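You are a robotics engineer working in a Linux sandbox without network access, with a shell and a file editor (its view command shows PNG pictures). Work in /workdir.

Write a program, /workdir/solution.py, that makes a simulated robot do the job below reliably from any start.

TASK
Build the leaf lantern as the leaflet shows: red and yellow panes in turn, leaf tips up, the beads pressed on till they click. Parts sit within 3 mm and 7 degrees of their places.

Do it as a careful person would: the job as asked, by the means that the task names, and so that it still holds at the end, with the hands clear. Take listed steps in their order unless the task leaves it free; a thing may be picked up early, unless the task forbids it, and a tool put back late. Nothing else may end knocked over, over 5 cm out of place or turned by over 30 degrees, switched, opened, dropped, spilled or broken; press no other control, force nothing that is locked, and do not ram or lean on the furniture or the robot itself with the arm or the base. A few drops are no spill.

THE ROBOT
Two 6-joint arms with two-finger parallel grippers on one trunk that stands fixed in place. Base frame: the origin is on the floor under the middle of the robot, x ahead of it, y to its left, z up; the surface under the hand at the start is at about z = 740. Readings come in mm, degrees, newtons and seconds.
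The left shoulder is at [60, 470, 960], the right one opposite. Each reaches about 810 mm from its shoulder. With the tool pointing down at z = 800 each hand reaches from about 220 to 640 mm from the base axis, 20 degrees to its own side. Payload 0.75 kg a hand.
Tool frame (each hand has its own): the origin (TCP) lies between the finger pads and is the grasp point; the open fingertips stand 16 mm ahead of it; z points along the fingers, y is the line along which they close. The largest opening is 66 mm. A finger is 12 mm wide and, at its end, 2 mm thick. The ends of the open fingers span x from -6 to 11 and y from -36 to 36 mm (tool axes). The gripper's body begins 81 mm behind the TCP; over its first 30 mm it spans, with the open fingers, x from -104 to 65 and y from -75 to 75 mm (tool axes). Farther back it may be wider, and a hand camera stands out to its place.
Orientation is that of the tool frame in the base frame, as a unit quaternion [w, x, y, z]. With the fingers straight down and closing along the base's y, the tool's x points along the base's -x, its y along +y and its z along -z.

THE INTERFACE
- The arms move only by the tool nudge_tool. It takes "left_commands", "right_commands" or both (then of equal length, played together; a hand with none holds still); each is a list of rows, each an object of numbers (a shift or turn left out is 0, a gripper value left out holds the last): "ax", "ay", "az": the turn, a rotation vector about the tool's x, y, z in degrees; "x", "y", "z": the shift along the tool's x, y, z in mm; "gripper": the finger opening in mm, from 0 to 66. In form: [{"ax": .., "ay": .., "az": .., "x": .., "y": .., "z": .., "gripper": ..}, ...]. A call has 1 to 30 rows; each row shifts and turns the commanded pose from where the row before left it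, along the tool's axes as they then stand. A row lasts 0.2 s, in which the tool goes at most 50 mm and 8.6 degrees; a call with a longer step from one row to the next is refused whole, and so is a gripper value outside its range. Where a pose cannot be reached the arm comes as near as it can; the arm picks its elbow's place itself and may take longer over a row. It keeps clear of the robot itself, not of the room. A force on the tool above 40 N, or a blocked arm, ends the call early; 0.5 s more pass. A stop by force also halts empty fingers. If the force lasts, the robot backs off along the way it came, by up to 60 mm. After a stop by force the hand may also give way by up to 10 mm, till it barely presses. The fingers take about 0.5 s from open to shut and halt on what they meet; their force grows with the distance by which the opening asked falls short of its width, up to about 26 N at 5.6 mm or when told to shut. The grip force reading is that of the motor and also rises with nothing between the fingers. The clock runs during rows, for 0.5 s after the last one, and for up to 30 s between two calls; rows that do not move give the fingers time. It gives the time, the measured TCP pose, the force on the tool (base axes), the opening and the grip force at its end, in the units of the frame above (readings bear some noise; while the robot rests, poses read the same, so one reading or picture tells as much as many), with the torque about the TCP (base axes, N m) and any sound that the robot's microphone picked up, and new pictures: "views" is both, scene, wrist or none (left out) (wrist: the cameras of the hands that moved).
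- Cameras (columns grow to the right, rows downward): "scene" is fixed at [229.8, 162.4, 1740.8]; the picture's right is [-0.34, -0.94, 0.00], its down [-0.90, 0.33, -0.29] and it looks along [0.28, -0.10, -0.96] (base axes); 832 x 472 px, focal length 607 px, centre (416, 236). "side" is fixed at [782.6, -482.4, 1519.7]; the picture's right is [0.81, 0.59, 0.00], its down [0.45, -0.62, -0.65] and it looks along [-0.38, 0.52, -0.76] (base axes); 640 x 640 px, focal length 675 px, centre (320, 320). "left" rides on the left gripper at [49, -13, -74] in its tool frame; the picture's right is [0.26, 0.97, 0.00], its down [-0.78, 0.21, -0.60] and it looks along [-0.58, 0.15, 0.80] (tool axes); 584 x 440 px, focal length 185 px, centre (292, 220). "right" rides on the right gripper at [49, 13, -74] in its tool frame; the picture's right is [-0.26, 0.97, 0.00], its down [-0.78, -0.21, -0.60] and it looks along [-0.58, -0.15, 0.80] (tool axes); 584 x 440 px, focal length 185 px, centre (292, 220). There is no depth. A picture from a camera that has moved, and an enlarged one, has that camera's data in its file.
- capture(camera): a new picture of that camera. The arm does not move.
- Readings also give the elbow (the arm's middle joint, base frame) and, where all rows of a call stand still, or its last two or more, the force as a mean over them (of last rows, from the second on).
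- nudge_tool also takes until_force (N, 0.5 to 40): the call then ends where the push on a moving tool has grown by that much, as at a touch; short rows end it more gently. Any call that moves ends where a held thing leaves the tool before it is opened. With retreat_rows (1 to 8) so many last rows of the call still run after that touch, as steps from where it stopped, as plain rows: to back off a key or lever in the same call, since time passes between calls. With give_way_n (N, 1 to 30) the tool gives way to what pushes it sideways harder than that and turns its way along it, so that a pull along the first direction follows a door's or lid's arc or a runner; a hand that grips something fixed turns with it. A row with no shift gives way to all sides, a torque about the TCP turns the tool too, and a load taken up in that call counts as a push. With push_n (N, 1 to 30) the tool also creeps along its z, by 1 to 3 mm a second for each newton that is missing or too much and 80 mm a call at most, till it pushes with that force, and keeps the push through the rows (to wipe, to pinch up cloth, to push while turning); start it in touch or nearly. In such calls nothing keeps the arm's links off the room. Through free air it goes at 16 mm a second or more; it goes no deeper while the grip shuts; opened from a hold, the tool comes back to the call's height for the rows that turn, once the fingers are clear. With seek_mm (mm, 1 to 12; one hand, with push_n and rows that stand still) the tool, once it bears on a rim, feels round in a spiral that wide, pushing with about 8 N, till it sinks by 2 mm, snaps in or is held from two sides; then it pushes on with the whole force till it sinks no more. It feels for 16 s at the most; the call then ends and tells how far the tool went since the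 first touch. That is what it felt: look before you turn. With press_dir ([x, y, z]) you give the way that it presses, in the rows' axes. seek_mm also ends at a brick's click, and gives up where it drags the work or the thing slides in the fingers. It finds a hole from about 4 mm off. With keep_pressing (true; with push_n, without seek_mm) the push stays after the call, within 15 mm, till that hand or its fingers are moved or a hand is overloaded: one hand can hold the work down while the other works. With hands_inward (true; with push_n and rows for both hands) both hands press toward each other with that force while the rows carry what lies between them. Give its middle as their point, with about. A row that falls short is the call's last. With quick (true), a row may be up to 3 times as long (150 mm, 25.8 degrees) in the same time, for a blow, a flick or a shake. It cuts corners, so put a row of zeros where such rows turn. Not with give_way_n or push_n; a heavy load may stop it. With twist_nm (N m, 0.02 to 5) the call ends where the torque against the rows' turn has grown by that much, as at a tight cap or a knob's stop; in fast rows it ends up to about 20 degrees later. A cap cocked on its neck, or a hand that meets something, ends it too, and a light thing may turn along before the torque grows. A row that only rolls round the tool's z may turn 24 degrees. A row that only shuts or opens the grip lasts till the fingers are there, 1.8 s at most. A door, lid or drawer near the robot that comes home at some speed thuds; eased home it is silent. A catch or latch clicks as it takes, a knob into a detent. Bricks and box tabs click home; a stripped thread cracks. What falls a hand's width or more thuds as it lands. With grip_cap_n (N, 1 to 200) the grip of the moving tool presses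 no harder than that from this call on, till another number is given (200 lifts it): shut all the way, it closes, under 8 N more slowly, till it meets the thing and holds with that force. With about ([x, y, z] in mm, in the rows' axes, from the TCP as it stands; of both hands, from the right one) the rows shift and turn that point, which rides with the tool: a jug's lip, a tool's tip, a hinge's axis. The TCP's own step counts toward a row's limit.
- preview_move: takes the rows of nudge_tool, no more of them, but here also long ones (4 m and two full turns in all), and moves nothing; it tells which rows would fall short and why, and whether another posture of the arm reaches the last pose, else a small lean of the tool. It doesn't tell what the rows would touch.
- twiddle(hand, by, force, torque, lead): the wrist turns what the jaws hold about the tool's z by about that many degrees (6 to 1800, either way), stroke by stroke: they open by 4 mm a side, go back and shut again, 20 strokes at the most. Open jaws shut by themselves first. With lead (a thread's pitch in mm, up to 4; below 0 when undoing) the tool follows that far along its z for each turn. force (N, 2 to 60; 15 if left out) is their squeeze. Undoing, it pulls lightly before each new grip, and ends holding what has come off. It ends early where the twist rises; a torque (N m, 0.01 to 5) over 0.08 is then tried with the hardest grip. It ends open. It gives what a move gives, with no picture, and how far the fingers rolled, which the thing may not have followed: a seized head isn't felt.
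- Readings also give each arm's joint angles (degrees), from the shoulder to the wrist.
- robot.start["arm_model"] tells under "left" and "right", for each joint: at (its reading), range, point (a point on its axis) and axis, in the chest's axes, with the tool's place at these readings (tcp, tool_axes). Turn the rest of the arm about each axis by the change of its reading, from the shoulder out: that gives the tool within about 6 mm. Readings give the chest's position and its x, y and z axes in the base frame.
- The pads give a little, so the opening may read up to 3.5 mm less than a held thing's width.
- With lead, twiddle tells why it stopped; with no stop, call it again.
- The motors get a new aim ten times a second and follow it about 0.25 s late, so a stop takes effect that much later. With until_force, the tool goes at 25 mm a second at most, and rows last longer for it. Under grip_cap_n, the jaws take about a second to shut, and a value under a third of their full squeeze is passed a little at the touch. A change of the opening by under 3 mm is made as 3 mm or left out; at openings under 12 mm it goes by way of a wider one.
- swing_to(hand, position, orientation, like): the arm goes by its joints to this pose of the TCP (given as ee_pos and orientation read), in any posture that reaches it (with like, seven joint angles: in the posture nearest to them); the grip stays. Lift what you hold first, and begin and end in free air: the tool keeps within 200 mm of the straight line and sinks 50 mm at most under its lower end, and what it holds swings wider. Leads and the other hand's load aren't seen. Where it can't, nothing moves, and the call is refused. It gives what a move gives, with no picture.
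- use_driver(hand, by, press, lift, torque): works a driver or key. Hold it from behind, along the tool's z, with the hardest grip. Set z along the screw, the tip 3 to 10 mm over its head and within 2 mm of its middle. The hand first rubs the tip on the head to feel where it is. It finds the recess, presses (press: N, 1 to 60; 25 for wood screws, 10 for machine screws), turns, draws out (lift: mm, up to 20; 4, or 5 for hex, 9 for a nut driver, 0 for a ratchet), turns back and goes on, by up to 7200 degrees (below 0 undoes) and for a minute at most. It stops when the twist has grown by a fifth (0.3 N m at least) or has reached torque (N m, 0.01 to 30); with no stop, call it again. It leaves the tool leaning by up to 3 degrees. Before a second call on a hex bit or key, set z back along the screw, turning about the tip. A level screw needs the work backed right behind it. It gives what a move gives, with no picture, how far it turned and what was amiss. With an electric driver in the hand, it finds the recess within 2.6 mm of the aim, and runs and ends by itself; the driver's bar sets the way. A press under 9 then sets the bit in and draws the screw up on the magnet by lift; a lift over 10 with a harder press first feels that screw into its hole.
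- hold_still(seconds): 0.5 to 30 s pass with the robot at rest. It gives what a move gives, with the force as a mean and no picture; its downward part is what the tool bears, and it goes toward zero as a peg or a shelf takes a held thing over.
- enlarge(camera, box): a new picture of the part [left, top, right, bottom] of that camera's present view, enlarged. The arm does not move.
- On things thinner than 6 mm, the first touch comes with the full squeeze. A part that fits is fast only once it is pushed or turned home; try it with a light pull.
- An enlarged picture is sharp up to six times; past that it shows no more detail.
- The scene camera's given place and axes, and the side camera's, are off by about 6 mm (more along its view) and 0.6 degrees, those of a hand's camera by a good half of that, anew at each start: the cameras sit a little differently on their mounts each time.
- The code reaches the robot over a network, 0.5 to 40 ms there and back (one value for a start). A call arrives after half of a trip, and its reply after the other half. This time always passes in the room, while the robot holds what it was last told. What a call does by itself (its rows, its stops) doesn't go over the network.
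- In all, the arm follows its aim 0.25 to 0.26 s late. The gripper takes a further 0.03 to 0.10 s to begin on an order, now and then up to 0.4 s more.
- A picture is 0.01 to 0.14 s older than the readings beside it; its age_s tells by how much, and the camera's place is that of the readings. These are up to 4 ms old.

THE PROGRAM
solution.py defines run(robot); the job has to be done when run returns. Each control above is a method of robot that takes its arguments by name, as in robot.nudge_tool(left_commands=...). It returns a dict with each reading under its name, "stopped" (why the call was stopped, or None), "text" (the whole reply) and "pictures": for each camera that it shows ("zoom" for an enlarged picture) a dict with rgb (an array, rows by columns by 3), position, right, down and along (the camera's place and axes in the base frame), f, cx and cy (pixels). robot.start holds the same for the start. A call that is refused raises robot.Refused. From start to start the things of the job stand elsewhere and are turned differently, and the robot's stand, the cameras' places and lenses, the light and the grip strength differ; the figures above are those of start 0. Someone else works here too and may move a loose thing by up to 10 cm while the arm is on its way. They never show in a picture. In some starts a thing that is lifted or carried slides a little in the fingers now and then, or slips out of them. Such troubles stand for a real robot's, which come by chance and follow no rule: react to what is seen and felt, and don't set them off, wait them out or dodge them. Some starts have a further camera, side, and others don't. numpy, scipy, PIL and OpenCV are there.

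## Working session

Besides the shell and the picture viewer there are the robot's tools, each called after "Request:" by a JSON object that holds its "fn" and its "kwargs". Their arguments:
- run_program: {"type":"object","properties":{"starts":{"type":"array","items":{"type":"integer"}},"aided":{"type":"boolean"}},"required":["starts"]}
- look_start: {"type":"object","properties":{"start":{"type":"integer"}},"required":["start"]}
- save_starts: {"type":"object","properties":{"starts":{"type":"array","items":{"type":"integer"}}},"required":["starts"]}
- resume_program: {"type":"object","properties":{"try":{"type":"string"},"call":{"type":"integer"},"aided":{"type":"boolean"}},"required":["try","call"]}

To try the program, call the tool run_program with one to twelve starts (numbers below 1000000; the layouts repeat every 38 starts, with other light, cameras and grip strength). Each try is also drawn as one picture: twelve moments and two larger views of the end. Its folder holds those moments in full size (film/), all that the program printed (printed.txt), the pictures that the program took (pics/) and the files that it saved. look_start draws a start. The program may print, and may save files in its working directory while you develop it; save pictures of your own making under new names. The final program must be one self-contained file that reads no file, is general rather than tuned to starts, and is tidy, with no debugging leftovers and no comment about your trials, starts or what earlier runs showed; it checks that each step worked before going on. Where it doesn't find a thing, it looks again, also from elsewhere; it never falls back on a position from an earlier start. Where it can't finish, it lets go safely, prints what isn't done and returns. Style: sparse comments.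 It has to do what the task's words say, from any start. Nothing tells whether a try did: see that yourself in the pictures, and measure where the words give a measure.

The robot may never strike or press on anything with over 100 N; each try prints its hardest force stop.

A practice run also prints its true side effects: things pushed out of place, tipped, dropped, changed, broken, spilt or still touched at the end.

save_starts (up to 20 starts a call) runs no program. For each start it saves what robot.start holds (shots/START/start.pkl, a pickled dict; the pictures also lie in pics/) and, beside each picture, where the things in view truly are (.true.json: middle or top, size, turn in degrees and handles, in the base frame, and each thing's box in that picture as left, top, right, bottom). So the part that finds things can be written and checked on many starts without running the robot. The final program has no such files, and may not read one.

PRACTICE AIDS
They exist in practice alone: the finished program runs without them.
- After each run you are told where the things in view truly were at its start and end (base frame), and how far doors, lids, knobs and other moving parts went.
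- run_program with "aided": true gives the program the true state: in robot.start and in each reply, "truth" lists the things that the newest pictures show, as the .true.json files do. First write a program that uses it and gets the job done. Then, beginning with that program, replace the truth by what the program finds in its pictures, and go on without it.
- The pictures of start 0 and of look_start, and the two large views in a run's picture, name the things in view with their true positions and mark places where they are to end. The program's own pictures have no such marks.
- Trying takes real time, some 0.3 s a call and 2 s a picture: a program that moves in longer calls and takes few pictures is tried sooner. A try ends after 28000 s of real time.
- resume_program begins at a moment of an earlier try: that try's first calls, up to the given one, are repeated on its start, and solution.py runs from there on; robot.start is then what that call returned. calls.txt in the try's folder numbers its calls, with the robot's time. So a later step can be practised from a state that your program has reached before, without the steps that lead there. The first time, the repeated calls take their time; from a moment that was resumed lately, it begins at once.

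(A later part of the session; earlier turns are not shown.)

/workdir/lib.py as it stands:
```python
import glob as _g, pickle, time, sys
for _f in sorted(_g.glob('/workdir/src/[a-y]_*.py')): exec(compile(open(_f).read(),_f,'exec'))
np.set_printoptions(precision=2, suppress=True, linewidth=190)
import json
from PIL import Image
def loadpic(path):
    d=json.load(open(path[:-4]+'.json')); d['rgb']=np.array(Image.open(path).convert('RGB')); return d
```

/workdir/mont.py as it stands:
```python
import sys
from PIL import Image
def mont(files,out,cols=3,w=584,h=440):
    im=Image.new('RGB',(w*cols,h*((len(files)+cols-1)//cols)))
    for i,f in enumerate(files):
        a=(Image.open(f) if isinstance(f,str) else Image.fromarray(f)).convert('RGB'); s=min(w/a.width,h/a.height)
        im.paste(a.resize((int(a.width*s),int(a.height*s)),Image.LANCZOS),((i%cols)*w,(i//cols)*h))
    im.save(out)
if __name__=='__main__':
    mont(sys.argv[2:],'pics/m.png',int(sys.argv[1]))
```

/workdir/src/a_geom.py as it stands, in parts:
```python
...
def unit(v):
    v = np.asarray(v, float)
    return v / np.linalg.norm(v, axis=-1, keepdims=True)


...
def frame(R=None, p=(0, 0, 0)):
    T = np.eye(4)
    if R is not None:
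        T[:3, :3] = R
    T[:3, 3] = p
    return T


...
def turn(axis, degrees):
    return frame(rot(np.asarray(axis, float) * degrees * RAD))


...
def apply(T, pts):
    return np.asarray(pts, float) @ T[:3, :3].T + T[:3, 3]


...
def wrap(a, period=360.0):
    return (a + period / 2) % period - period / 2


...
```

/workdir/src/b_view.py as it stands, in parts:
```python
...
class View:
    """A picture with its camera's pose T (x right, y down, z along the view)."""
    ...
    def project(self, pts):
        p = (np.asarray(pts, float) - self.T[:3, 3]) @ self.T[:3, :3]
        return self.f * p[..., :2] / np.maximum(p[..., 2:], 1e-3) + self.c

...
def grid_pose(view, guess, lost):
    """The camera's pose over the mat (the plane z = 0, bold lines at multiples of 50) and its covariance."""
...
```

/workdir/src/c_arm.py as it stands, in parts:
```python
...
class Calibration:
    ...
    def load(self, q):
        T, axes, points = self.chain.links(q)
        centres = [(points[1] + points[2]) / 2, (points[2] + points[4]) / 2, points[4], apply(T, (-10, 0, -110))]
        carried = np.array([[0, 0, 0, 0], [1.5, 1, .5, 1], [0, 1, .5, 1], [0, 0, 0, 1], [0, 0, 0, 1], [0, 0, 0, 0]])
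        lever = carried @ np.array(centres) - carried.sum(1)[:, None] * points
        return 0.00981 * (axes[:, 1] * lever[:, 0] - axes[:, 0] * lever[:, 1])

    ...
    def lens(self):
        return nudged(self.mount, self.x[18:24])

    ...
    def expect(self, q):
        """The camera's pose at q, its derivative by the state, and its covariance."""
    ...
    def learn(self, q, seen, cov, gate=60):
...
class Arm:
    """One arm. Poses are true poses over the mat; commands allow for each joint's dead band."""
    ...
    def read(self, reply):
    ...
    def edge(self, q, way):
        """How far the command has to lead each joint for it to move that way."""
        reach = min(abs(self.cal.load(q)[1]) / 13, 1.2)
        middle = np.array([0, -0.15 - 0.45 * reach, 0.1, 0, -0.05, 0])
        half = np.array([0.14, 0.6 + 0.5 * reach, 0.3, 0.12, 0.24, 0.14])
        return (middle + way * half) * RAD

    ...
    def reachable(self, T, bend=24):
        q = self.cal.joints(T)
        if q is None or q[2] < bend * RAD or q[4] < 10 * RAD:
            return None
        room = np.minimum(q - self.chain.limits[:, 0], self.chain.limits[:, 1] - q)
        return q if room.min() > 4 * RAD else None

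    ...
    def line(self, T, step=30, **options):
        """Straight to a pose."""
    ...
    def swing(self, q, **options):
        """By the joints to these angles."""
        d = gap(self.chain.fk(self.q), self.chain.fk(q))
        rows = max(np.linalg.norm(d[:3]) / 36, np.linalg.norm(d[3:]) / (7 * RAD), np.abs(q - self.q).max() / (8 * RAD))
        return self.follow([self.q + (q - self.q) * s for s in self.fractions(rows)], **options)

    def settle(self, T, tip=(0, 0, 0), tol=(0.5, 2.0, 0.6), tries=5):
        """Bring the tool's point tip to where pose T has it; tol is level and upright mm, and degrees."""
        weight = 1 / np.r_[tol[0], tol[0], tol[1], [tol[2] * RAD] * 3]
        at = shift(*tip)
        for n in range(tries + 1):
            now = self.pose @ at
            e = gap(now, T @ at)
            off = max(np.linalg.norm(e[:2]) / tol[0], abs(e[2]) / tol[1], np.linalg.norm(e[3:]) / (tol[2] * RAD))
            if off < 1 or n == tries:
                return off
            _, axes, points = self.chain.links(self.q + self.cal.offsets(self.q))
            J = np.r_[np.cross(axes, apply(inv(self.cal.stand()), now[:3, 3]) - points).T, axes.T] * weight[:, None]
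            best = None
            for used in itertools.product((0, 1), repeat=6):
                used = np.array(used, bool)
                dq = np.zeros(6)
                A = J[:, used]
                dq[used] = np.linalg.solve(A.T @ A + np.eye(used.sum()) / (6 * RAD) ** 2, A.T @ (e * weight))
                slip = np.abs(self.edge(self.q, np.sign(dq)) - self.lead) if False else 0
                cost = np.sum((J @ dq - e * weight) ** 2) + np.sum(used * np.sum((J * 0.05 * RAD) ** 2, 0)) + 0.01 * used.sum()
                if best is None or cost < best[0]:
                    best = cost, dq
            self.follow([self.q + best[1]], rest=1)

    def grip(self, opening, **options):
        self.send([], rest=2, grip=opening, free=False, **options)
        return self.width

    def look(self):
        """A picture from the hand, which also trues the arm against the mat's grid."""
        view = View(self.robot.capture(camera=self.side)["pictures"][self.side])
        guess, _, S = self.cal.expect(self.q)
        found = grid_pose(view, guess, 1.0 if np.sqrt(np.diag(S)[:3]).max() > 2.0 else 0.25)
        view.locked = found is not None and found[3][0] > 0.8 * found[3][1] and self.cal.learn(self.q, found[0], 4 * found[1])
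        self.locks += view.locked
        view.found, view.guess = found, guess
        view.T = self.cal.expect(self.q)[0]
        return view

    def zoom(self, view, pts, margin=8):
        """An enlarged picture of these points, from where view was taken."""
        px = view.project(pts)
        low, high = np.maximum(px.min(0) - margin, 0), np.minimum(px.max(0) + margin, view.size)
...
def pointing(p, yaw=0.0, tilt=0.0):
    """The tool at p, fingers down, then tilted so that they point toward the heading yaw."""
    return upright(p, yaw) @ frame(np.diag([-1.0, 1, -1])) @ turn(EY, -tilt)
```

View /workdir/start0/pics/000_scene.png

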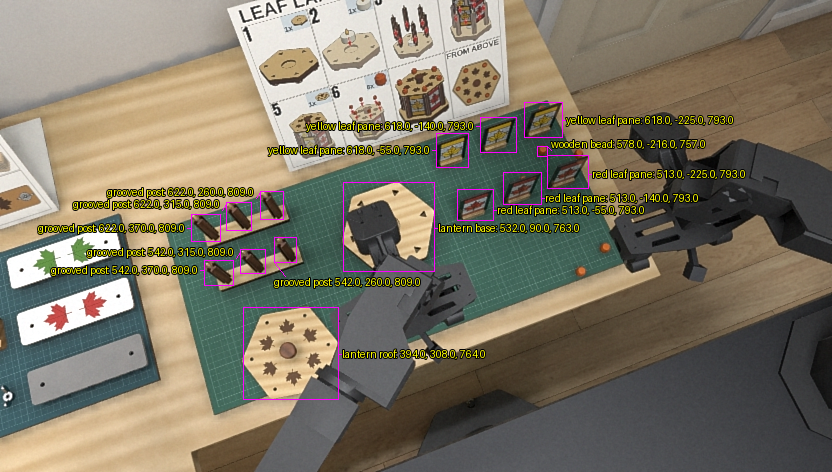

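View /workdir/start0/pics/000_side.png

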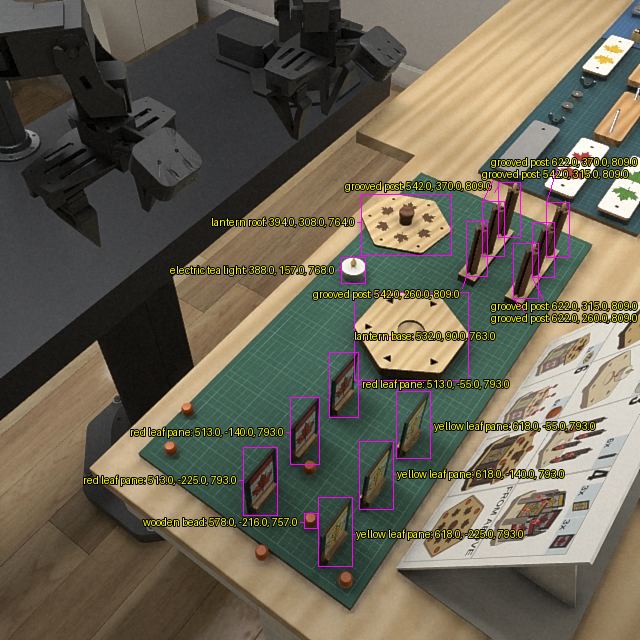

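```bash
cd /workdir && cat shots/0/pics/000_scene.true.json | python3 -c "import json,sys; d=json.load(sys.stdin); [print(x) for x in (d if isinstance(d,list) else d.items())]" | cut -c1-400; ls runs/007_start9/pics | head -100 | tr '\n' ' '
```

```text
('time_s', 0.0)
('things', [{'name': 'lantern base', 'centre': [532.0, 90.0, 763.0], 'size': [162.0, 140.0, 29.0], 'yaw': -90.0, 'tilt': 0, 'foot_top_z': [749.0, 778.0], 'box': [343, 182, 434, 271]}, {'name': 'electric tea light', 'centre': [388.0, 157.0, 768.0], 'size': [38.0, 38.0, 38.0], 'yaw': -38.0, 'tilt': 0, 'foot_top_z': [749.0, 787.0]}, {'name': 'grooved post', 'centre': [542.0, 370.0, 809.0], 'size': [1
000_left.json 000_left.png 000_right.json 000_right.png 000_scene.json 000_scene.png 000_side.json 000_side.png 008_left.json 008_left.png 015_left.json 015_left.png 022_left.json 022_left.png 029_left.json 029_left.png 036_left.json 036_left.png 043_left.json 043_left.png 050_left.json 050_left.png 051_zoom.json 051_zoom.png 052_zoom.json 052_zoom.png 053_zoom.json 053_zoom.png 060_left.json 060_left.png 061_zoom.json 061_zoom.png 062_zoom.json 062_zoom.png 063_zoom.json 063_zoom.png 070_left.json 070_left.png 071_zoom.json 071_zoom.png 072_zoom.json 072_zoom.png 073_zoom.json 073_zoom.png 076_left.json 076_left.png 083_left.json 083_left.png 084_zoom.json 084_zoom.png 085_zoom.json 085_zoom.png 092_left.json 092_left.png 093_zoom.json 093_zoom.png 094_zoom.json 094_zoom.png 101_left.json 101_left.png 102_zoom.json 102_zoom.png 103_zoom.json 103_zoom.png 110_left.json 110_left.png 111_zoom.json 111_zoom.png 112_zoom.json 112_zoom.png 121_left.json 121_left.png 122_zoom.json 122_zoom.png 123_zoom.json 123_zoom.png 130_left.json 130_left.png 131_zoom.json 131_zoom.png 133_left.json 133_left.png 141_right.json 141_right.png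 148_right.json 148_right.png 155_right.json 155_right.png 159_right.json 159_right.png 
```

```bash
cd /workdir && R=runs/007_start9/pics; python3 mont.py 3 $R/050_left.png $R/051_zoom.png $R/052_zoom.png $R/083_left.png $R/084_zoom.png $R/085_zoom.png $R/093_zoom.png $R/103_zoom.png $R/131_zoom.png
```

```text
(no output)
```

View /workdir/pics/m.png

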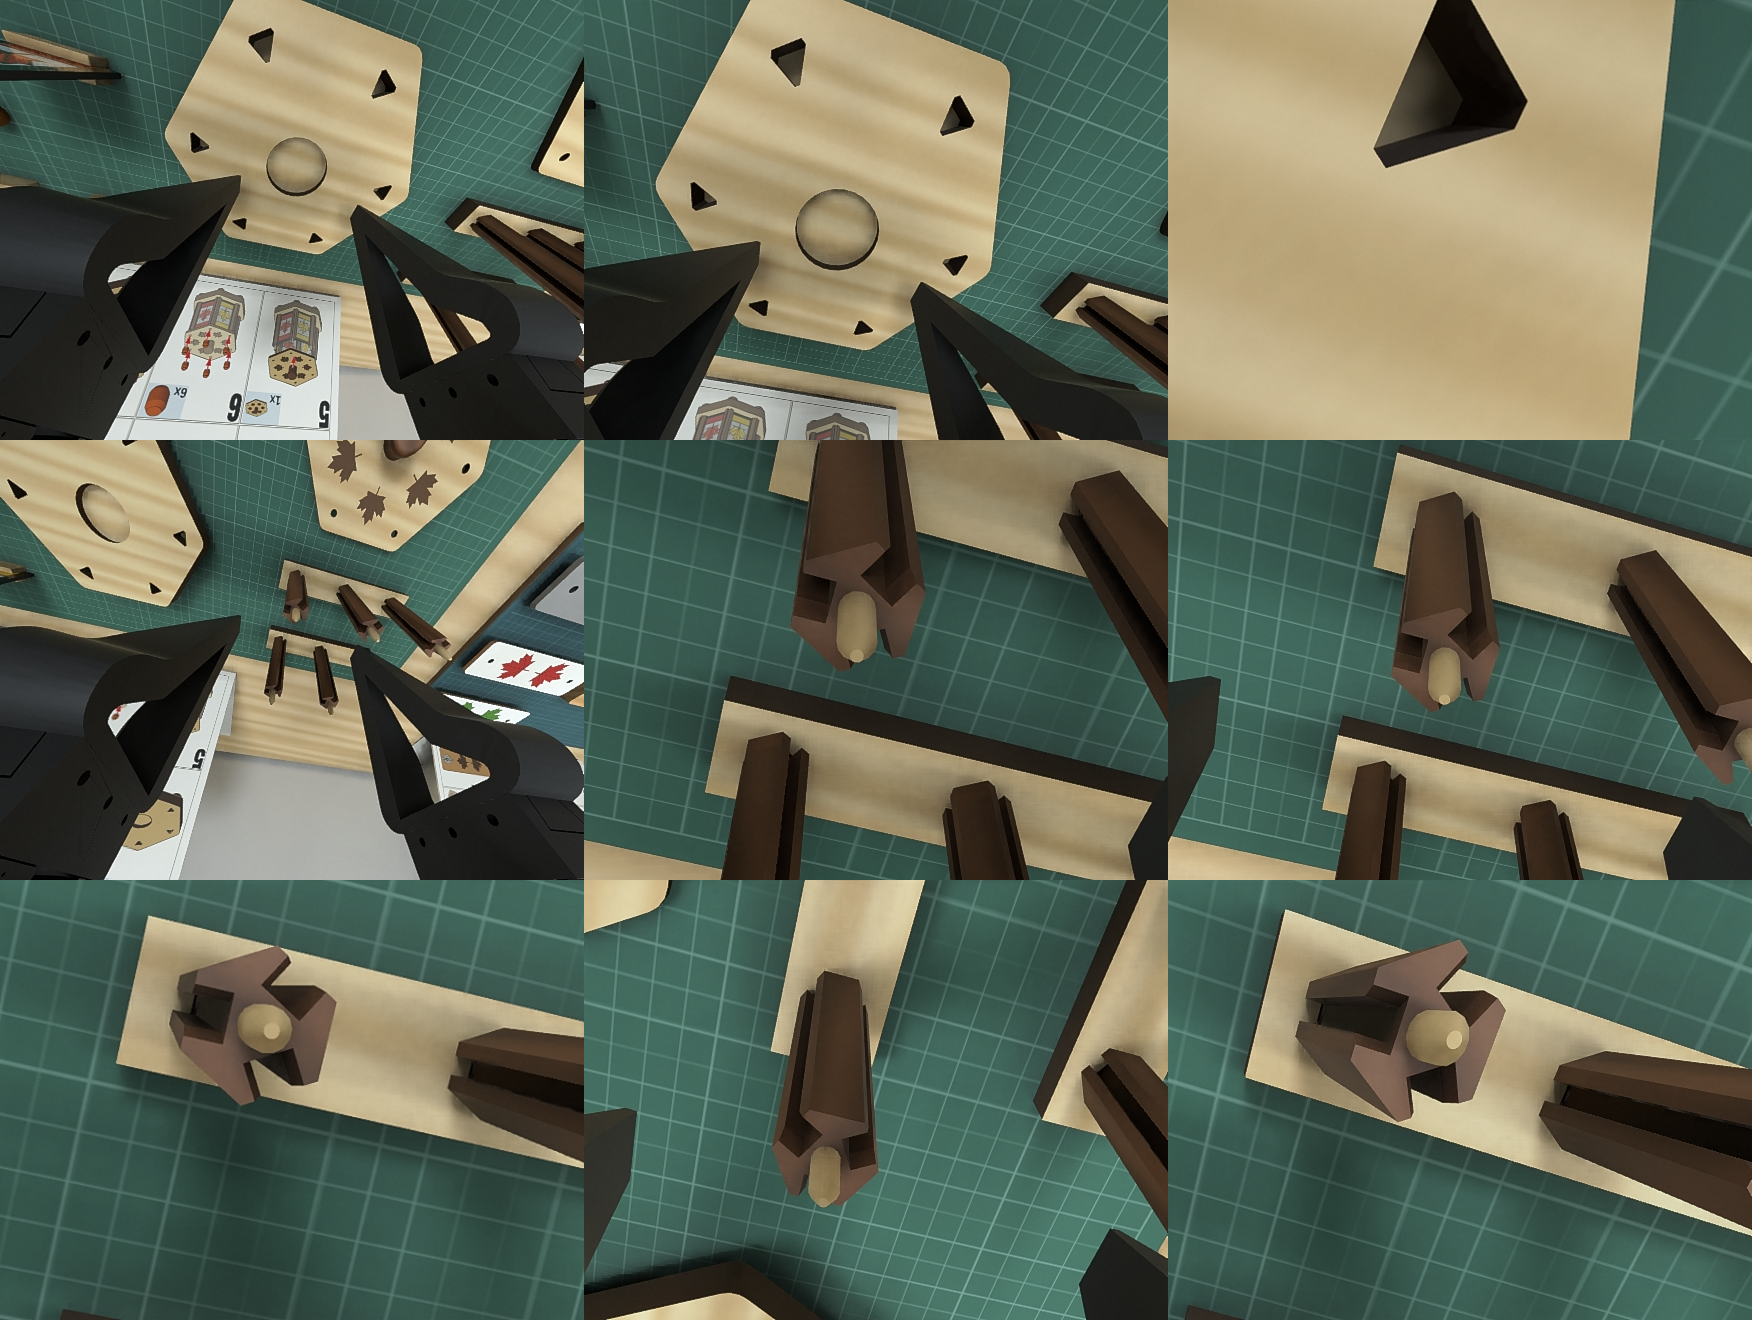

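```bash
cd /workdir && python3 - <<'E'
s=open('src/c_arm.py').read()
s=s.replace("""                slip = np.abs(self.edge(self.q, np.sign(dq)) - self.lead) if False else 0
""","")
old=s[s.index("        guess, _, S = self.cal.expect(self.q)\n        found"):s.index("        view.T = self.cal.expect(self.q)[0]")]
new='''        guess, _, S = self.cal.expect(self.q)
        spread = np.sqrt(np.diag(S))
        sure = spread[:3].max() < 1.5 and spread[3:].max() < 0.6 * RAD
        view.locked = False
        for lost in ((False, True) if sure else (True,)):
            found = grid_pose(view, guess, lost)
            if found is not None and self.cal.learn(self.q, found[0], found[1]):
                view.locked = True
                break
        self.locks += view.locked
'''
s=s.replace(old,new)
open('src/c_arm.py','w').write(s)
E
cat >> lib.py <<'E'

import os
class Counted:
    """dev wrapper: counts calls, keeps last truth"""
    def __init__(s,robot,n=0):
        s._r=robot; s.n=n; s.start=robot.start; s.Refused=robot.Refused; s.truth={}
    def __getattr__(s,k):
        f=getattr(s._r,k)
        def g(**kw):
            s.n+=1
            r=f(**kw)
            if isinstance(r,dict) and r.get('truth'): s.last_truth=r['truth']
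            return r
        return g
_out=None
def P(*a):
    global _out
    if _out is None: _out=open('log.txt','w')
    print(*a,file=_out,flush=True)
DEG=np.r_[1,1,1,RAD,RAD,RAD]
import io
class _Pk(pickle.Pickler):
    def persistent_id(s,o): return 'robot' if isinstance(o,Counted) else None
    def reducer_override(s,o):
        if isinstance(o,type) and o.__name__ in globals() and globals()[o.__name__] is o: return _cls,(o.__name__,)
        return NotImplemented
def _cls(n): return globals()[n]
def checkpoint(robot,state,name=''):
    with open('ck_%04d.pkl'%robot.n,'wb') as f: _Pk(f).dump(state)
    P('checkpoint',robot.n,name)
def restore(robot,path):
    class U(pickle.Unpickler):
        def persistent_load(s,pid): return robot
    return U(open(path,'rb')).load()
def box(c,s): return np.array(list(itertools.product(*[(c[i]-s[i],c[i]+s[i]) for i in range(3)])))
E
cat > solution.py <<'E'
import sys; sys.path.insert(0,'/workdir')
from lib import *
def run(robot):
    robot=Counted(robot)
    L,R=Arm(robot,'left'),Arm(robot,'right'); views=[]
    def look(a,name=''):
        g=a.cal.expect(a.q)[0]; t=time.time()
        v=a.look(); P(robot.n,a.side,name,'lock',v.locked,gap(g,v.T)/DEG,round(getattr(a.cal,'surprise',0),1),round(time.time()-t,2)); v.q=a.q; v.side=a.side; v.name=name; v.tool=a.pose; v.n=robot.n; views.append(v); return v
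    def go(a,T,name=''):
        a.swing(a.reachable(T),rest=1)
        return look(a,name)
    for a,o,sg in ((L,R,1),(R,L,-1)):
        o.swing(o.reachable(pointing([300,-sg*430,250],-sg*-40)))
        for p,yaw,tilt in [((340,60,170),0,0),((340,100,150),-70,0),((340,100,150),70,0),((380,40,160),0,35),((330,40,160),0,-20),((330,0,130),30,10)]:
            go(a,pointing([p[0],40+sg*(p[1]-40),p[2]],-sg*30+yaw*sg,tilt))
        for w in (66,40,16,3,0,66):
            a.grip(w); look(a,'w%d'%w); P(a.width)
        P(a.cal.x[:12]/RAD,a.cal.x[12:15],a.cal.x[18:21],np.sqrt(np.diag(a.cal.P))[[12,13,14,18,19,20]],a.cal.x[24:26])
    checkpoint(robot,(L,R))
    pickle.dump([v.__dict__ for v in views],open('views.pkl','wb'))
E
```

```text
(no output)
```

Request:
{"fn": "run_program", "kwargs": {"starts": [9], "aided": true}}

```text
start 9: the program crashed; ended at 53 s after 34 calls; force stops 0; side effects: none; picture: runs/008_start9/film.png
truly, at the start (base frame, mm): lantern base middle [432.0, 40.0, 763.0], turned -90.0 degrees; electric tea light middle [282.0, 116.0, 768.0], turned 119.0 degrees; grooved post middle [442.0, 320.0, 809.0], turned -90.0 degrees; grooved post middle [442.0, 265.0, 809.0], turned -90.0 degrees; grooved post middle [442.0, 210.0, 809.0], turned -90.0 degrees; grooved post middle [522.0, 320.0, 809.0], turned -90.0 degrees; grooved post middle [522.0, 265.0, 809.0], turned -90.0 degrees; grooved post middle [522.0, 210.0, 809.0], turned -90.0 degrees; red leaf pane middle [413.0, -105.0, 793.0], turned -90.0 degrees; yellow leaf pane middle [518.0, -105.0, 793.0], turned -90.0 degrees; red leaf pane middle [413.0, -190.0, 793.0], turned -90.0 degrees; yellow leaf pane middle [518.0, -190.0, 793.0], turned -90.0 degrees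; red leaf pane middle [413.0, -275.0, 793.0], turned -90.0 degrees; yellow leaf pane middle [518.0, -275.0, 793.0], turned -90.0 degrees; lantern roof middle [327.0, 260.0, 764.0], turned -90.0 degrees; wooden bead middle [457.0, -169.0, 757.0], turned -44.0 degrees
truly, at the end (base frame, mm): lantern base middle [432.0, 40.0, 763.0], turned -90.0 degrees; electric tea light middle [282.0, 116.0, 768.0], turned 119.0 degrees; grooved post middle [442.0, 320.0, 809.0], turned -90.0 degrees; grooved post middle [442.0, 265.0, 809.0], turned -90.0 degrees; grooved post middle [442.0, 210.0, 809.0], turned -90.0 degrees; grooved post middle [522.0, 320.0, 809.0], turned -90.0 degrees; grooved post middle [522.0, 265.0, 809.0], turned -90.0 degrees; grooved post middle [522.0, 210.0, 809.0], turned -90.0 degrees; red leaf pane middle [413.0, -105.0, 793.0], turned -90.0 degrees; yellow leaf pane middle [518.0, -105.0, 793.0], turned -90.0 degrees; red leaf pane middle [413.0, -190.0, 793.0], turned -90.0 degrees; yellow leaf pane middle [518.0, -190.0, 793.0], turned -90.0 degrees; red leaf pane middle [413.0, -275.0, 793.0], turned -90.0 degrees; yellow leaf pane middle [518.0, -275.0, 793.0], turned -90.0 degrees; lantern roof middle [327.0, 260.0, 764.0], turned -90.0 degrees; wooden bead middle [457.0, -169.0, 757.0], turned -44.0 degrees
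Traceback (most recent call last):
  File "solution.py", line 15, in run
    go(a,pointing([p[0],40+sg*(p[1]-40),p[2]],-sg*30+yaw*sg,tilt))
    ~~^^^^^^^^^^^^^^^^^^^^^^^^^^^^^^^^^^^^^^^^^^^^^^^^^^^^^^^^^^^^
  File "solution.py", line 10, in go
    a.swing(a.reachable(T),rest=1)
    ~~~~~~~^^^^^^^^^^^^^^^^^^^^^^^
  File "/workdir/src/c_arm.py", line 258, in swing
    d = gap(self.chain.fk(self.q), self.chain.fk(q))
                                   ~~~~~~~~~~~~~^^^
  File "/workdir/src/c_arm.py", line 41, in fk
    return self.links(q)[0]
           ~~~~~~~~~~^^^
  File "/workdir/src/c_arm.py", line 36, in links
    R = R @ rot(self.axes[i] * q[i])
                               ~^^^
TypeError: 'NoneType' object is not subscriptable
```

```bash
cd /workdir && cat runs/008_start9/log.txt; head -5 runs/008_start9/calls.txt | cut -c1-200; tail -3 runs/008_start9/calls.txt | cut -c1-200; R=runs/008_start9/pics; ls $R | grep png | tr '\n' ' '; python3 mont.py 3 $R/015_left.png $R/017_left.png $R/019_left.png $R/021_left.png $R/023_left.png $R/000_side.png
```

```text
3 left  lock True [-13.13  13.83  -0.88  -0.06   2.55  -0.24] 1.7 0.77
5 left  lock True [ 1.74  5.54  0.16  0.46  0.17 -0.  ] 3.8 0.71
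7 left  lock True [ 1.44 -0.53  0.14 -0.12  0.15  0.02] 2.0 0.9
9 left  lock True [ 0.23 -0.15 -0.28  0.21 -0.07  0.08] 0.4 0.6
11 left  lock True [ 0.71 -0.75  0.58  0.02  0.   -0.01] 0.6 0.73
13 left  lock True [-0.36 -0.36 -0.02  0.   -0.02  0.03] 1.4 0.54
15 left w66 lock True [-0.01 -0.05  0.04 -0.    0.01  0.01] 0.5 0.46
66.0
17 left w40 lock True [-0.   -0.03  0.02 -0.   -0.01  0.  ] 0.4 0.52
39.9
19 left w16 lock True [ 0.11 -0.    0.12 -0.02 -0.02  0.01] 5.4 0.57
15.8
21 left w3 lock True [ 0.05  0.03  0.04 -0.01 -0.01 -0.01] 2.1 0.45
2.0
23 left w0 lock True [ 0.04  0.    0.02 -0.   -0.01 -0.01] 1.1 0.4
0.0
25 left w66 lock True [ 0.04  0.01  0.03 -0.01 -0.   -0.  ] 0.8 0.4
65.7
[-0.11 -0.2   0.17  1.89  1.43 -0.99  0.    0.    0.02  0.13 -0.01  0.  ] [  -2.77   11.14 -747.57] [ 3.75 -3.75  0.62] [5.72 2.43 2.16 0.4  0.45 0.98] [0.27 0.03]
28 right  lock True [-15.7   12.67  -7.89  -0.45  -2.95   1.04] 3.2 0.57
30 right  lock True [ 0.84  2.96 -0.24  0.05  0.03 -0.  ] 0.8 0.72
32 right  lock True [-0.88  0.7  -0.19 -0.05 -0.01  0.  ] 0.4 0.7
34 right  lock True [ 0.27  0.12 -0.17 -0.07 -0.   -0.15] 0.3 0.56
1 3.0 s nudge_tool
2 4.9 s nudge_tool
3 4.9 s capture
4 8.6 s nudge_tool
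5 8.6 s capture
32 49.2 s capture
33 53.1 s nudge_tool
34 53.1 s capture
000_left.png 000_right.png 000_scene.png 000_side.png 003_left.png 006_left.png 009_left.png 011_left.png 014_left.png 016_left.png 018_left.png 020_left.png 023_left.png 025_left.png 027_left.png 029_left.png 033_right.png 036_right.png 039_right.png 041_right.png Traceback (most recent call last):
  File "/workdir/mont.py", line 10, in <module>
    mont(sys.argv[2:],'pics/m.png',int(sys.argv[1]))
    ~~~~^^^^^^^^^^^^^^^^^^^^^^^^^^^^^^^^^^^^^^^^^^^^
  File "/workdir/mont.py", line 6, in mont
    a=(Image.open(f) if isinstance(f,str) else Image.fromarray(f)).convert('RGB'); s=min(w/a.width,h/a.height)
       ~~~~~~~~~~^^^
    fp = builtins.open(filename, "rb")
FileNotFoundError: [Errno 2] No such file or directory: 'runs/008_start9/pics/015_left.png'
```

View /workdir/pics/m.png

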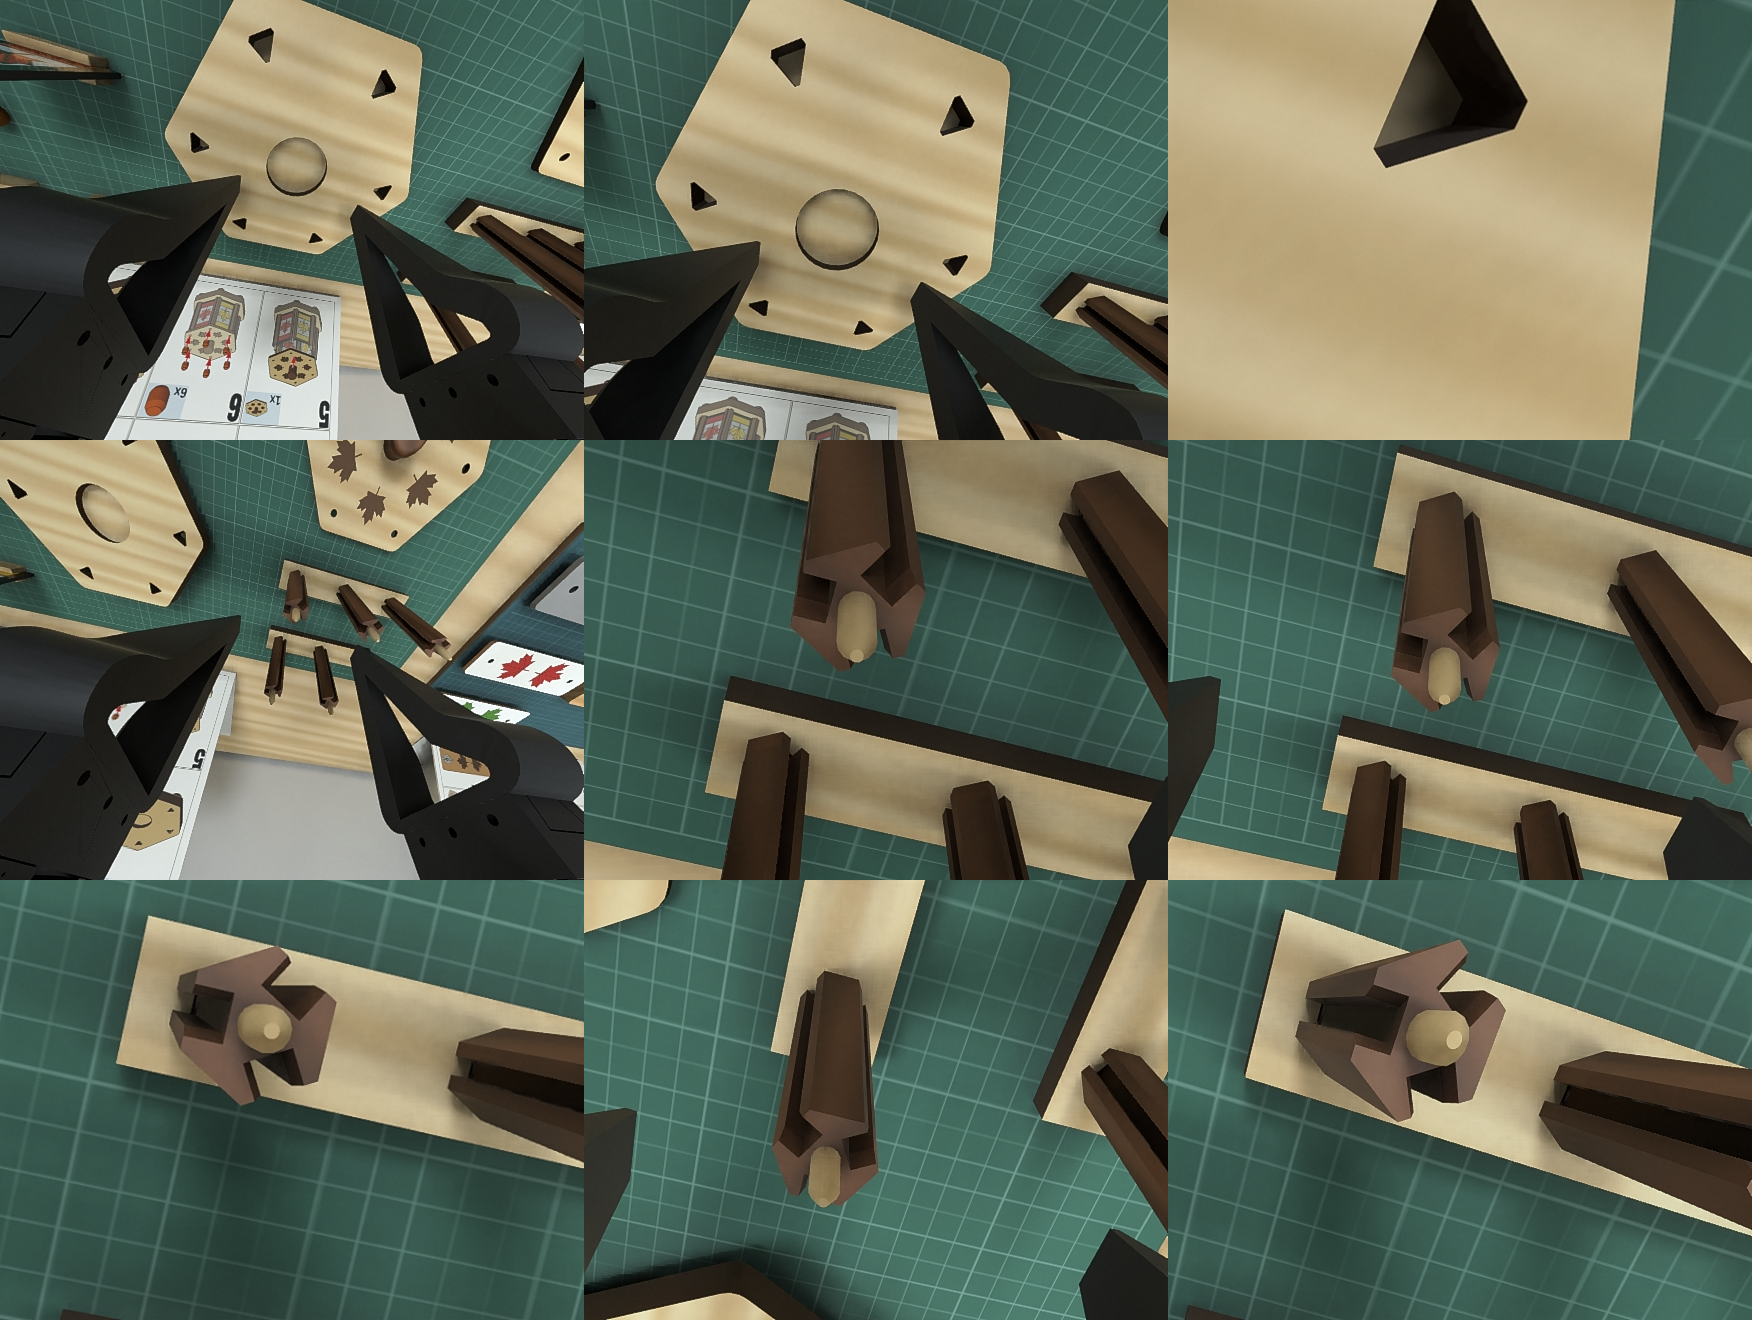

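```bash
cd /workdir && R=runs/008_start9/pics; python3 mont.py 2 $R/018_left.png $R/020_left.png $R/023_left.png $R/027_left.png
```

```text
(no output)
```

View /workdir/pics/m.png

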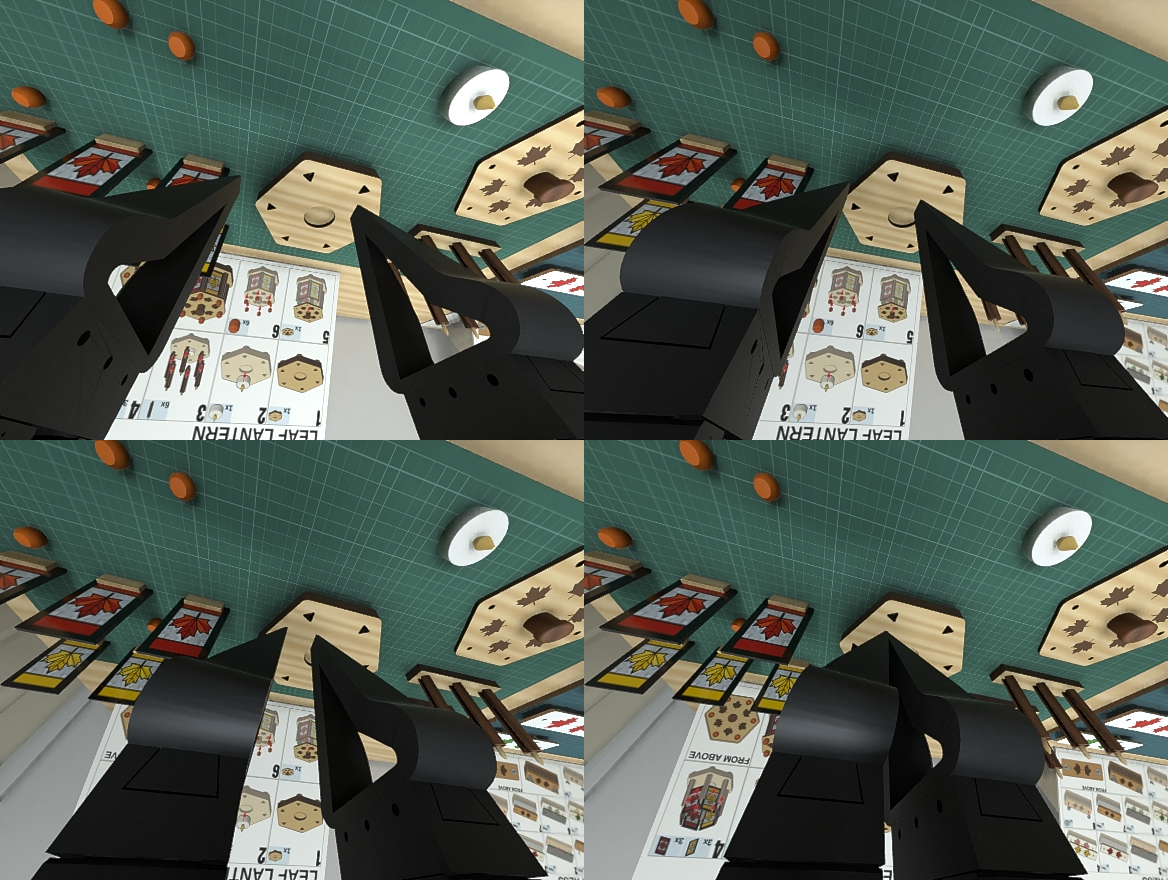

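```bash
cd /workdir && cat >> lib.py <<'E'
def aim(a,eye,target,prefer=None):
    """dev: tool pose whose camera at eye looks roughly at target"""
    best=None
    z0=unit(np.array(target,float)-eye)
    for dx in (0,-15,15,-30,30):
      for roll in range(0,360,10):
        x=unit(np.cross(z0,EZ) if abs(z0[2])<0.95 else np.cross(z0,EX)); C=frame(np.c_[x,np.cross(z0,x),z0],eye)@turn(EZ,roll)@turn(EX,dx)
        T=C@inv(a.cal.lens()); q=a.reachable(T)
        if q is None: continue
        low=apply(T,np.r_[box((0,0,-40),(15,45,56)),box((-20,0,-110),(85,75,30))])[:,2].min()
        c=abs(dx)*0.02+abs(q[3])+abs(q[5])*0.5+max(0,30-low)*0.2+(prefer(T) if prefer else 0)
        if best is None or c<best[0]: best=c,T,low
    return best[1]
class Dev:
    def __init__(s,robot,path=None):
        s.robot=robot=Counted(robot,int(path[-8:-4]) if path else 0); s.views=[]
        if path: s.L,s.R,s.x=restore(robot,path)
        else: s.L,s.R,s.x=Arm(robot,'left'),Arm(robot,'right'),{}
    def keep(s,a,v,name):
        v.q=a.q; v.side=a.side; v.name=name; v.tools={b.side:b.pose for b in (s.L,s.R)}; v.n=s.robot.n; v.width={b.side:b.width for b in (s.L,s.R)}; s.views.append(v); return v
    def look(s,a,name=''):
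        g=a.cal.expect(a.q)[0]
        v=a.look(); P(s.robot.n,a.side,name,'lock',v.locked,gap(g,v.T)/DEG,round(getattr(a.cal,'surprise',0),1)); return s.keep(a,v,name)
    def zoom(s,a,v,pts,name=''): return s.keep(a,a.zoom(v,pts),name)
    def go(s,a,T,name=None):
        q=a.reachable(T)
        if q is None: P('unreachable',name); return
        a.swing(q,rest=1)
        if name is not None: return s.look(a,name)
    def ck(s,name=''): checkpoint(s.robot,(s.L,s.R,s.x),name)
    def save(s): pickle.dump([v.__dict__ for v in s.views],open('views.pkl','wb'))
    def calib(s):
        for a,o,sg in ((s.R,s.L,-1),(s.L,s.R,1)):
            s.go(o,pointing([300,-sg*430,250],-sg*-40))
            for p,yaw,tilt in [((340,60,170),0,0),((340,100,150),-70,0),((340,100,150),70,0),((380,40,160),0,35),((330,40,160),0,-20),((330,0,130),30,10)]:
                s.go(a,pointing([p[0],sg*p[1],p[2]],-sg*30+yaw*sg,tilt),'cal')
            P(a.cal.x[:12]/RAD,a.cal.x[12:15],a.cal.x[18:21],np.sqrt(np.diag(a.cal.P))[[12,13,14,18,19,20]],a.cal.x[24:26])
def loadviews(run):
    out=[]
    for d in pickle.load(open(run+'/views.pkl','rb')):
        v=View.__new__(View); v.__dict__.update(d); out.append(v)
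    return out
E
cat > solution.py <<'E'
import sys; sys.path.insert(0,'/workdir')
from lib import *
def run(robot):
    D=Dev(robot); L,R=D.L,D.R
    try:
        D.calib(); D.ck('cal')
        c=np.array([330,170,260.])
        D.go(L,pointing(c,0))
        D.go(R,aim(R,np.array([330,-130,300.]),c+[0,0,40]))
        v=D.look(R,'obs')
        for w in (66,16):
            L.grip(w)
            for yaw in ((-180,-150,-120,-90,-60,-30,0,30,60,90) if w==66 else (90,45,0,-45,-90,-135,-180)):
                if L.reachable(pointing(c,yaw)) is None: P('no',yaw); continue
                D.go(L,pointing(c,yaw)); D.zoom(R,v,box(c+[0,0,70],(130,0,110)),'hand')
    finally: D.save()
E
```

```text
(no output)
```

Request:
{"fn": "run_program", "kwargs": {"starts": [9], "aided": true}}

```text
start 9: the program ran to its end; ended at 103 s after 66 calls; force stops 0; side effects: none; picture: runs/009_start9/film.png
truly, at the start (base frame, mm): lantern base middle [432.0, 40.0, 763.0], turned -90.0 degrees; electric tea light middle [282.0, 116.0, 768.0], turned 119.0 degrees; grooved post middle [442.0, 320.0, 809.0], turned -90.0 degrees; grooved post middle [442.0, 265.0, 809.0], turned -90.0 degrees; grooved post middle [442.0, 210.0, 809.0], turned -90.0 degrees; grooved post middle [522.0, 320.0, 809.0], turned -90.0 degrees; grooved post middle [522.0, 265.0, 809.0], turned -90.0 degrees; grooved post middle [522.0, 210.0, 809.0], turned -90.0 degrees; red leaf pane middle [413.0, -105.0, 793.0], turned -90.0 degrees; yellow leaf pane middle [518.0, -105.0, 793.0], turned -90.0 degrees; red leaf pane middle [413.0, -190.0, 793.0], turned -90.0 degrees; yellow leaf pane middle [518.0, -190.0, 793.0], turned -90.0 degrees; red leaf pane middle [413.0, -275.0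, 793.0], turned -90.0 degrees; yellow leaf pane middle [518.0, -275.0, 793.0], turned -90.0 degrees; lantern roof middle [327.0, 260.0, 764.0], turned -90.0 degrees; wooden bead middle [457.0, -169.0, 757.0], turned -44.0 degrees
truly, at the end (base frame, mm): lantern base middle [432.0, 40.0, 763.0], turned -90.0 degrees; electric tea light middle [282.0, 116.0, 768.0], turned 119.0 degrees; grooved post middle [442.0, 320.0, 809.0], turned -90.0 degrees; grooved post middle [442.0, 265.0, 809.0], turned -90.0 degrees; grooved post middle [442.0, 210.0, 809.0], turned -90.0 degrees; grooved post middle [522.0, 320.0, 809.0], turned -90.0 degrees; grooved post middle [522.0, 265.0, 809.0], turned -90.0 degrees; grooved post middle [522.0, 210.0, 809.0], turned -90.0 degrees; red leaf pane middle [413.0, -105.0, 793.0], turned -90.0 degrees; yellow leaf pane middle [518.0, -105.0, 793.0], turned -90.0 degrees; red leaf pane middle [413.0, -190.0, 793.0], turned -90.0 degrees; yellow leaf pane middle [518.0, -190.0, 793.0], turned -90.0 degrees; red leaf pane middle [413.0, -275.0, 793.0], turned -90.0 degrees; yellow leaf pane middle [518.0, -275.0, 793.0], turned -90.0 degrees; lantern roof middle [327.0, 260.0, 764.0], turned -90.0 degrees; wooden bead middle [457.0, -169.0, 757.0], turned -44.0 degrees
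```

```bash
cd /workdir && cat runs/009_start9/log.txt | tail -12; cat > t_hand.py <<'E'
from lib import *
from mont import mont
V=[v for v in loadviews('runs/009_start9') if v.name=='hand']
ims=[]
for v in V:
    T=v.tools['left']; eye=apply(inv(T),v.T[:3,3]); az=math.degrees(math.atan2(eye[1],eye[0])); print(v.n,round(az),eye,v.width['left'])
    # rectify on the plane through the tool's z facing the camera
    u=unit(np.array([-eye[1],eye[0],0])); S=2.2
    a,b=np.meshgrid(np.arange(-130,130,1/S),np.arange(-210,30,1/S))
    px=v.project(apply(T,a[...,None]*u+b[...,None]*EZ)).astype(np.float32)
    im=cv2.remap((255*(v.rgb/255.)**0.6).astype(np.uint8),px[...,0],px[...,1],cv2.INTER_CUBIC)
    for k in range(-120,130,20):
        cv2.line(im,(int((k+130)*S),0),(int((k+130)*S),999),(255,255,0) if k else (255,0,0),1); cv2.putText(im,str(k),(int((k+130)*S),12),0,0.35,(255,0,0))
    for k in range(-200,30,20):
        cv2.line(im,(0,int((k+210)*S)),(999,int((k+210)*S)),(255,255,0) if k else (255,0,0),1); cv2.putText(im,str(k),(0,int((k+210)*S)),0,0.35,(255,0,0))
    cv2.putText(im,'u=%s w=%d'%(u[:2].round(1),v.width['left']),(10,520),0,0.5,(0,0,255),2)
    ims.append((az,v.width['left'],im))
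pick=[min([i for i in ims if abs(i[1]-w)<3],key=lambda i:abs(wrap(i[0]-a))) for a,w in ((90,66),(-90,66),(0,66),(180,66),(0,16),(90,16))]
mont([p[2] for p in pick],'pics/m.png',3,572,528)
E
python3 t_hand.py
```

```text
11 right cal lock True [0.21 0.38 0.71 0.03 0.02 0.  ] 0.3
13 right cal lock True [-0.29 -0.14 -0.18  0.03 -0.02 -0.02] 1.2
[ 0.8   0.08 -0.12 -2.72 -0.9   0.08  0.    0.   -0.01 -0.11  0.14  0.  ] [ -16.31   10.93 -750.44] [ 0.25 -2.18  0.  ] [5.72 2.54 2.3  0.41 0.43 1.03] [-0.05  0.03]
16 left cal lock True [-12.99  13.77  -0.61  -0.03   2.62  -0.22] 1.7
18 left cal lock True [1.61 5.51 0.04 0.4  0.11 0.03] 3.4
20 left cal lock True [ 1.25 -0.68 -0.3  -0.08 -0.    0.03] 1.2
22 left cal lock True [-0.11  0.06 -0.05  0.2   0.01  0.07] 0.6
24 left cal lock True [ 0.43 -0.55  0.26  0.1   0.01 -0.01] 0.8
26 left cal lock True [ 0.15 -0.31  0.26 -0.07  0.01  0.04] 0.6
[-0.09 -0.21  0.21  1.88  1.38 -0.91  0.    0.    0.02  0.22  0.12  0.  ] [  -2.56   11.5  -747.15] [ 3.67 -3.72  0.72] [5.72 2.48 2.17 0.4  0.45 0.97] [ 0.11 -0.02]
checkpoint 26 cal
29 right obs lock True [ 0.41 -0.85  0.46 -0.   -0.07 -0.06] 1.9
33 89 [  3.15 301.53 -42.13] 66.0
35 119 [-148.29  262.35  -40.04] 66.0
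37 150 [-262.2   149.78  -41.19] 66.0
39 180 [-301.8     1.23  -41.49] 66.0
41 -150 [-261.3  -150.54  -40.75] 66.0
43 -121 [-153.22 -259.89  -41.22] 66.0
45 -90 [   1.72 -301.17  -41.33] 66.0
47 -60 [ 148.74 -262.05  -37.43] 66.0
49 -30 [ 261.21 -151.36  -41.67] 66.0
51 0 [301.18   0.14 -40.25] 66.0
54 0 [301.04   0.17 -39.23] 15.8
56 -45 [ 212.74 -213.17  -35.56] 15.8
58 -90 [   1.61 -302.35  -39.54] 15.8
60 -136 [-215.25 -210.1   -40.5 ] 15.8
62 180 [-301.7     2.27  -41.85] 15.8
64 135 [-214.93  211.68  -38.75] 15.8
66 90 [  1.94 302.3  -40.78] 15.8
```

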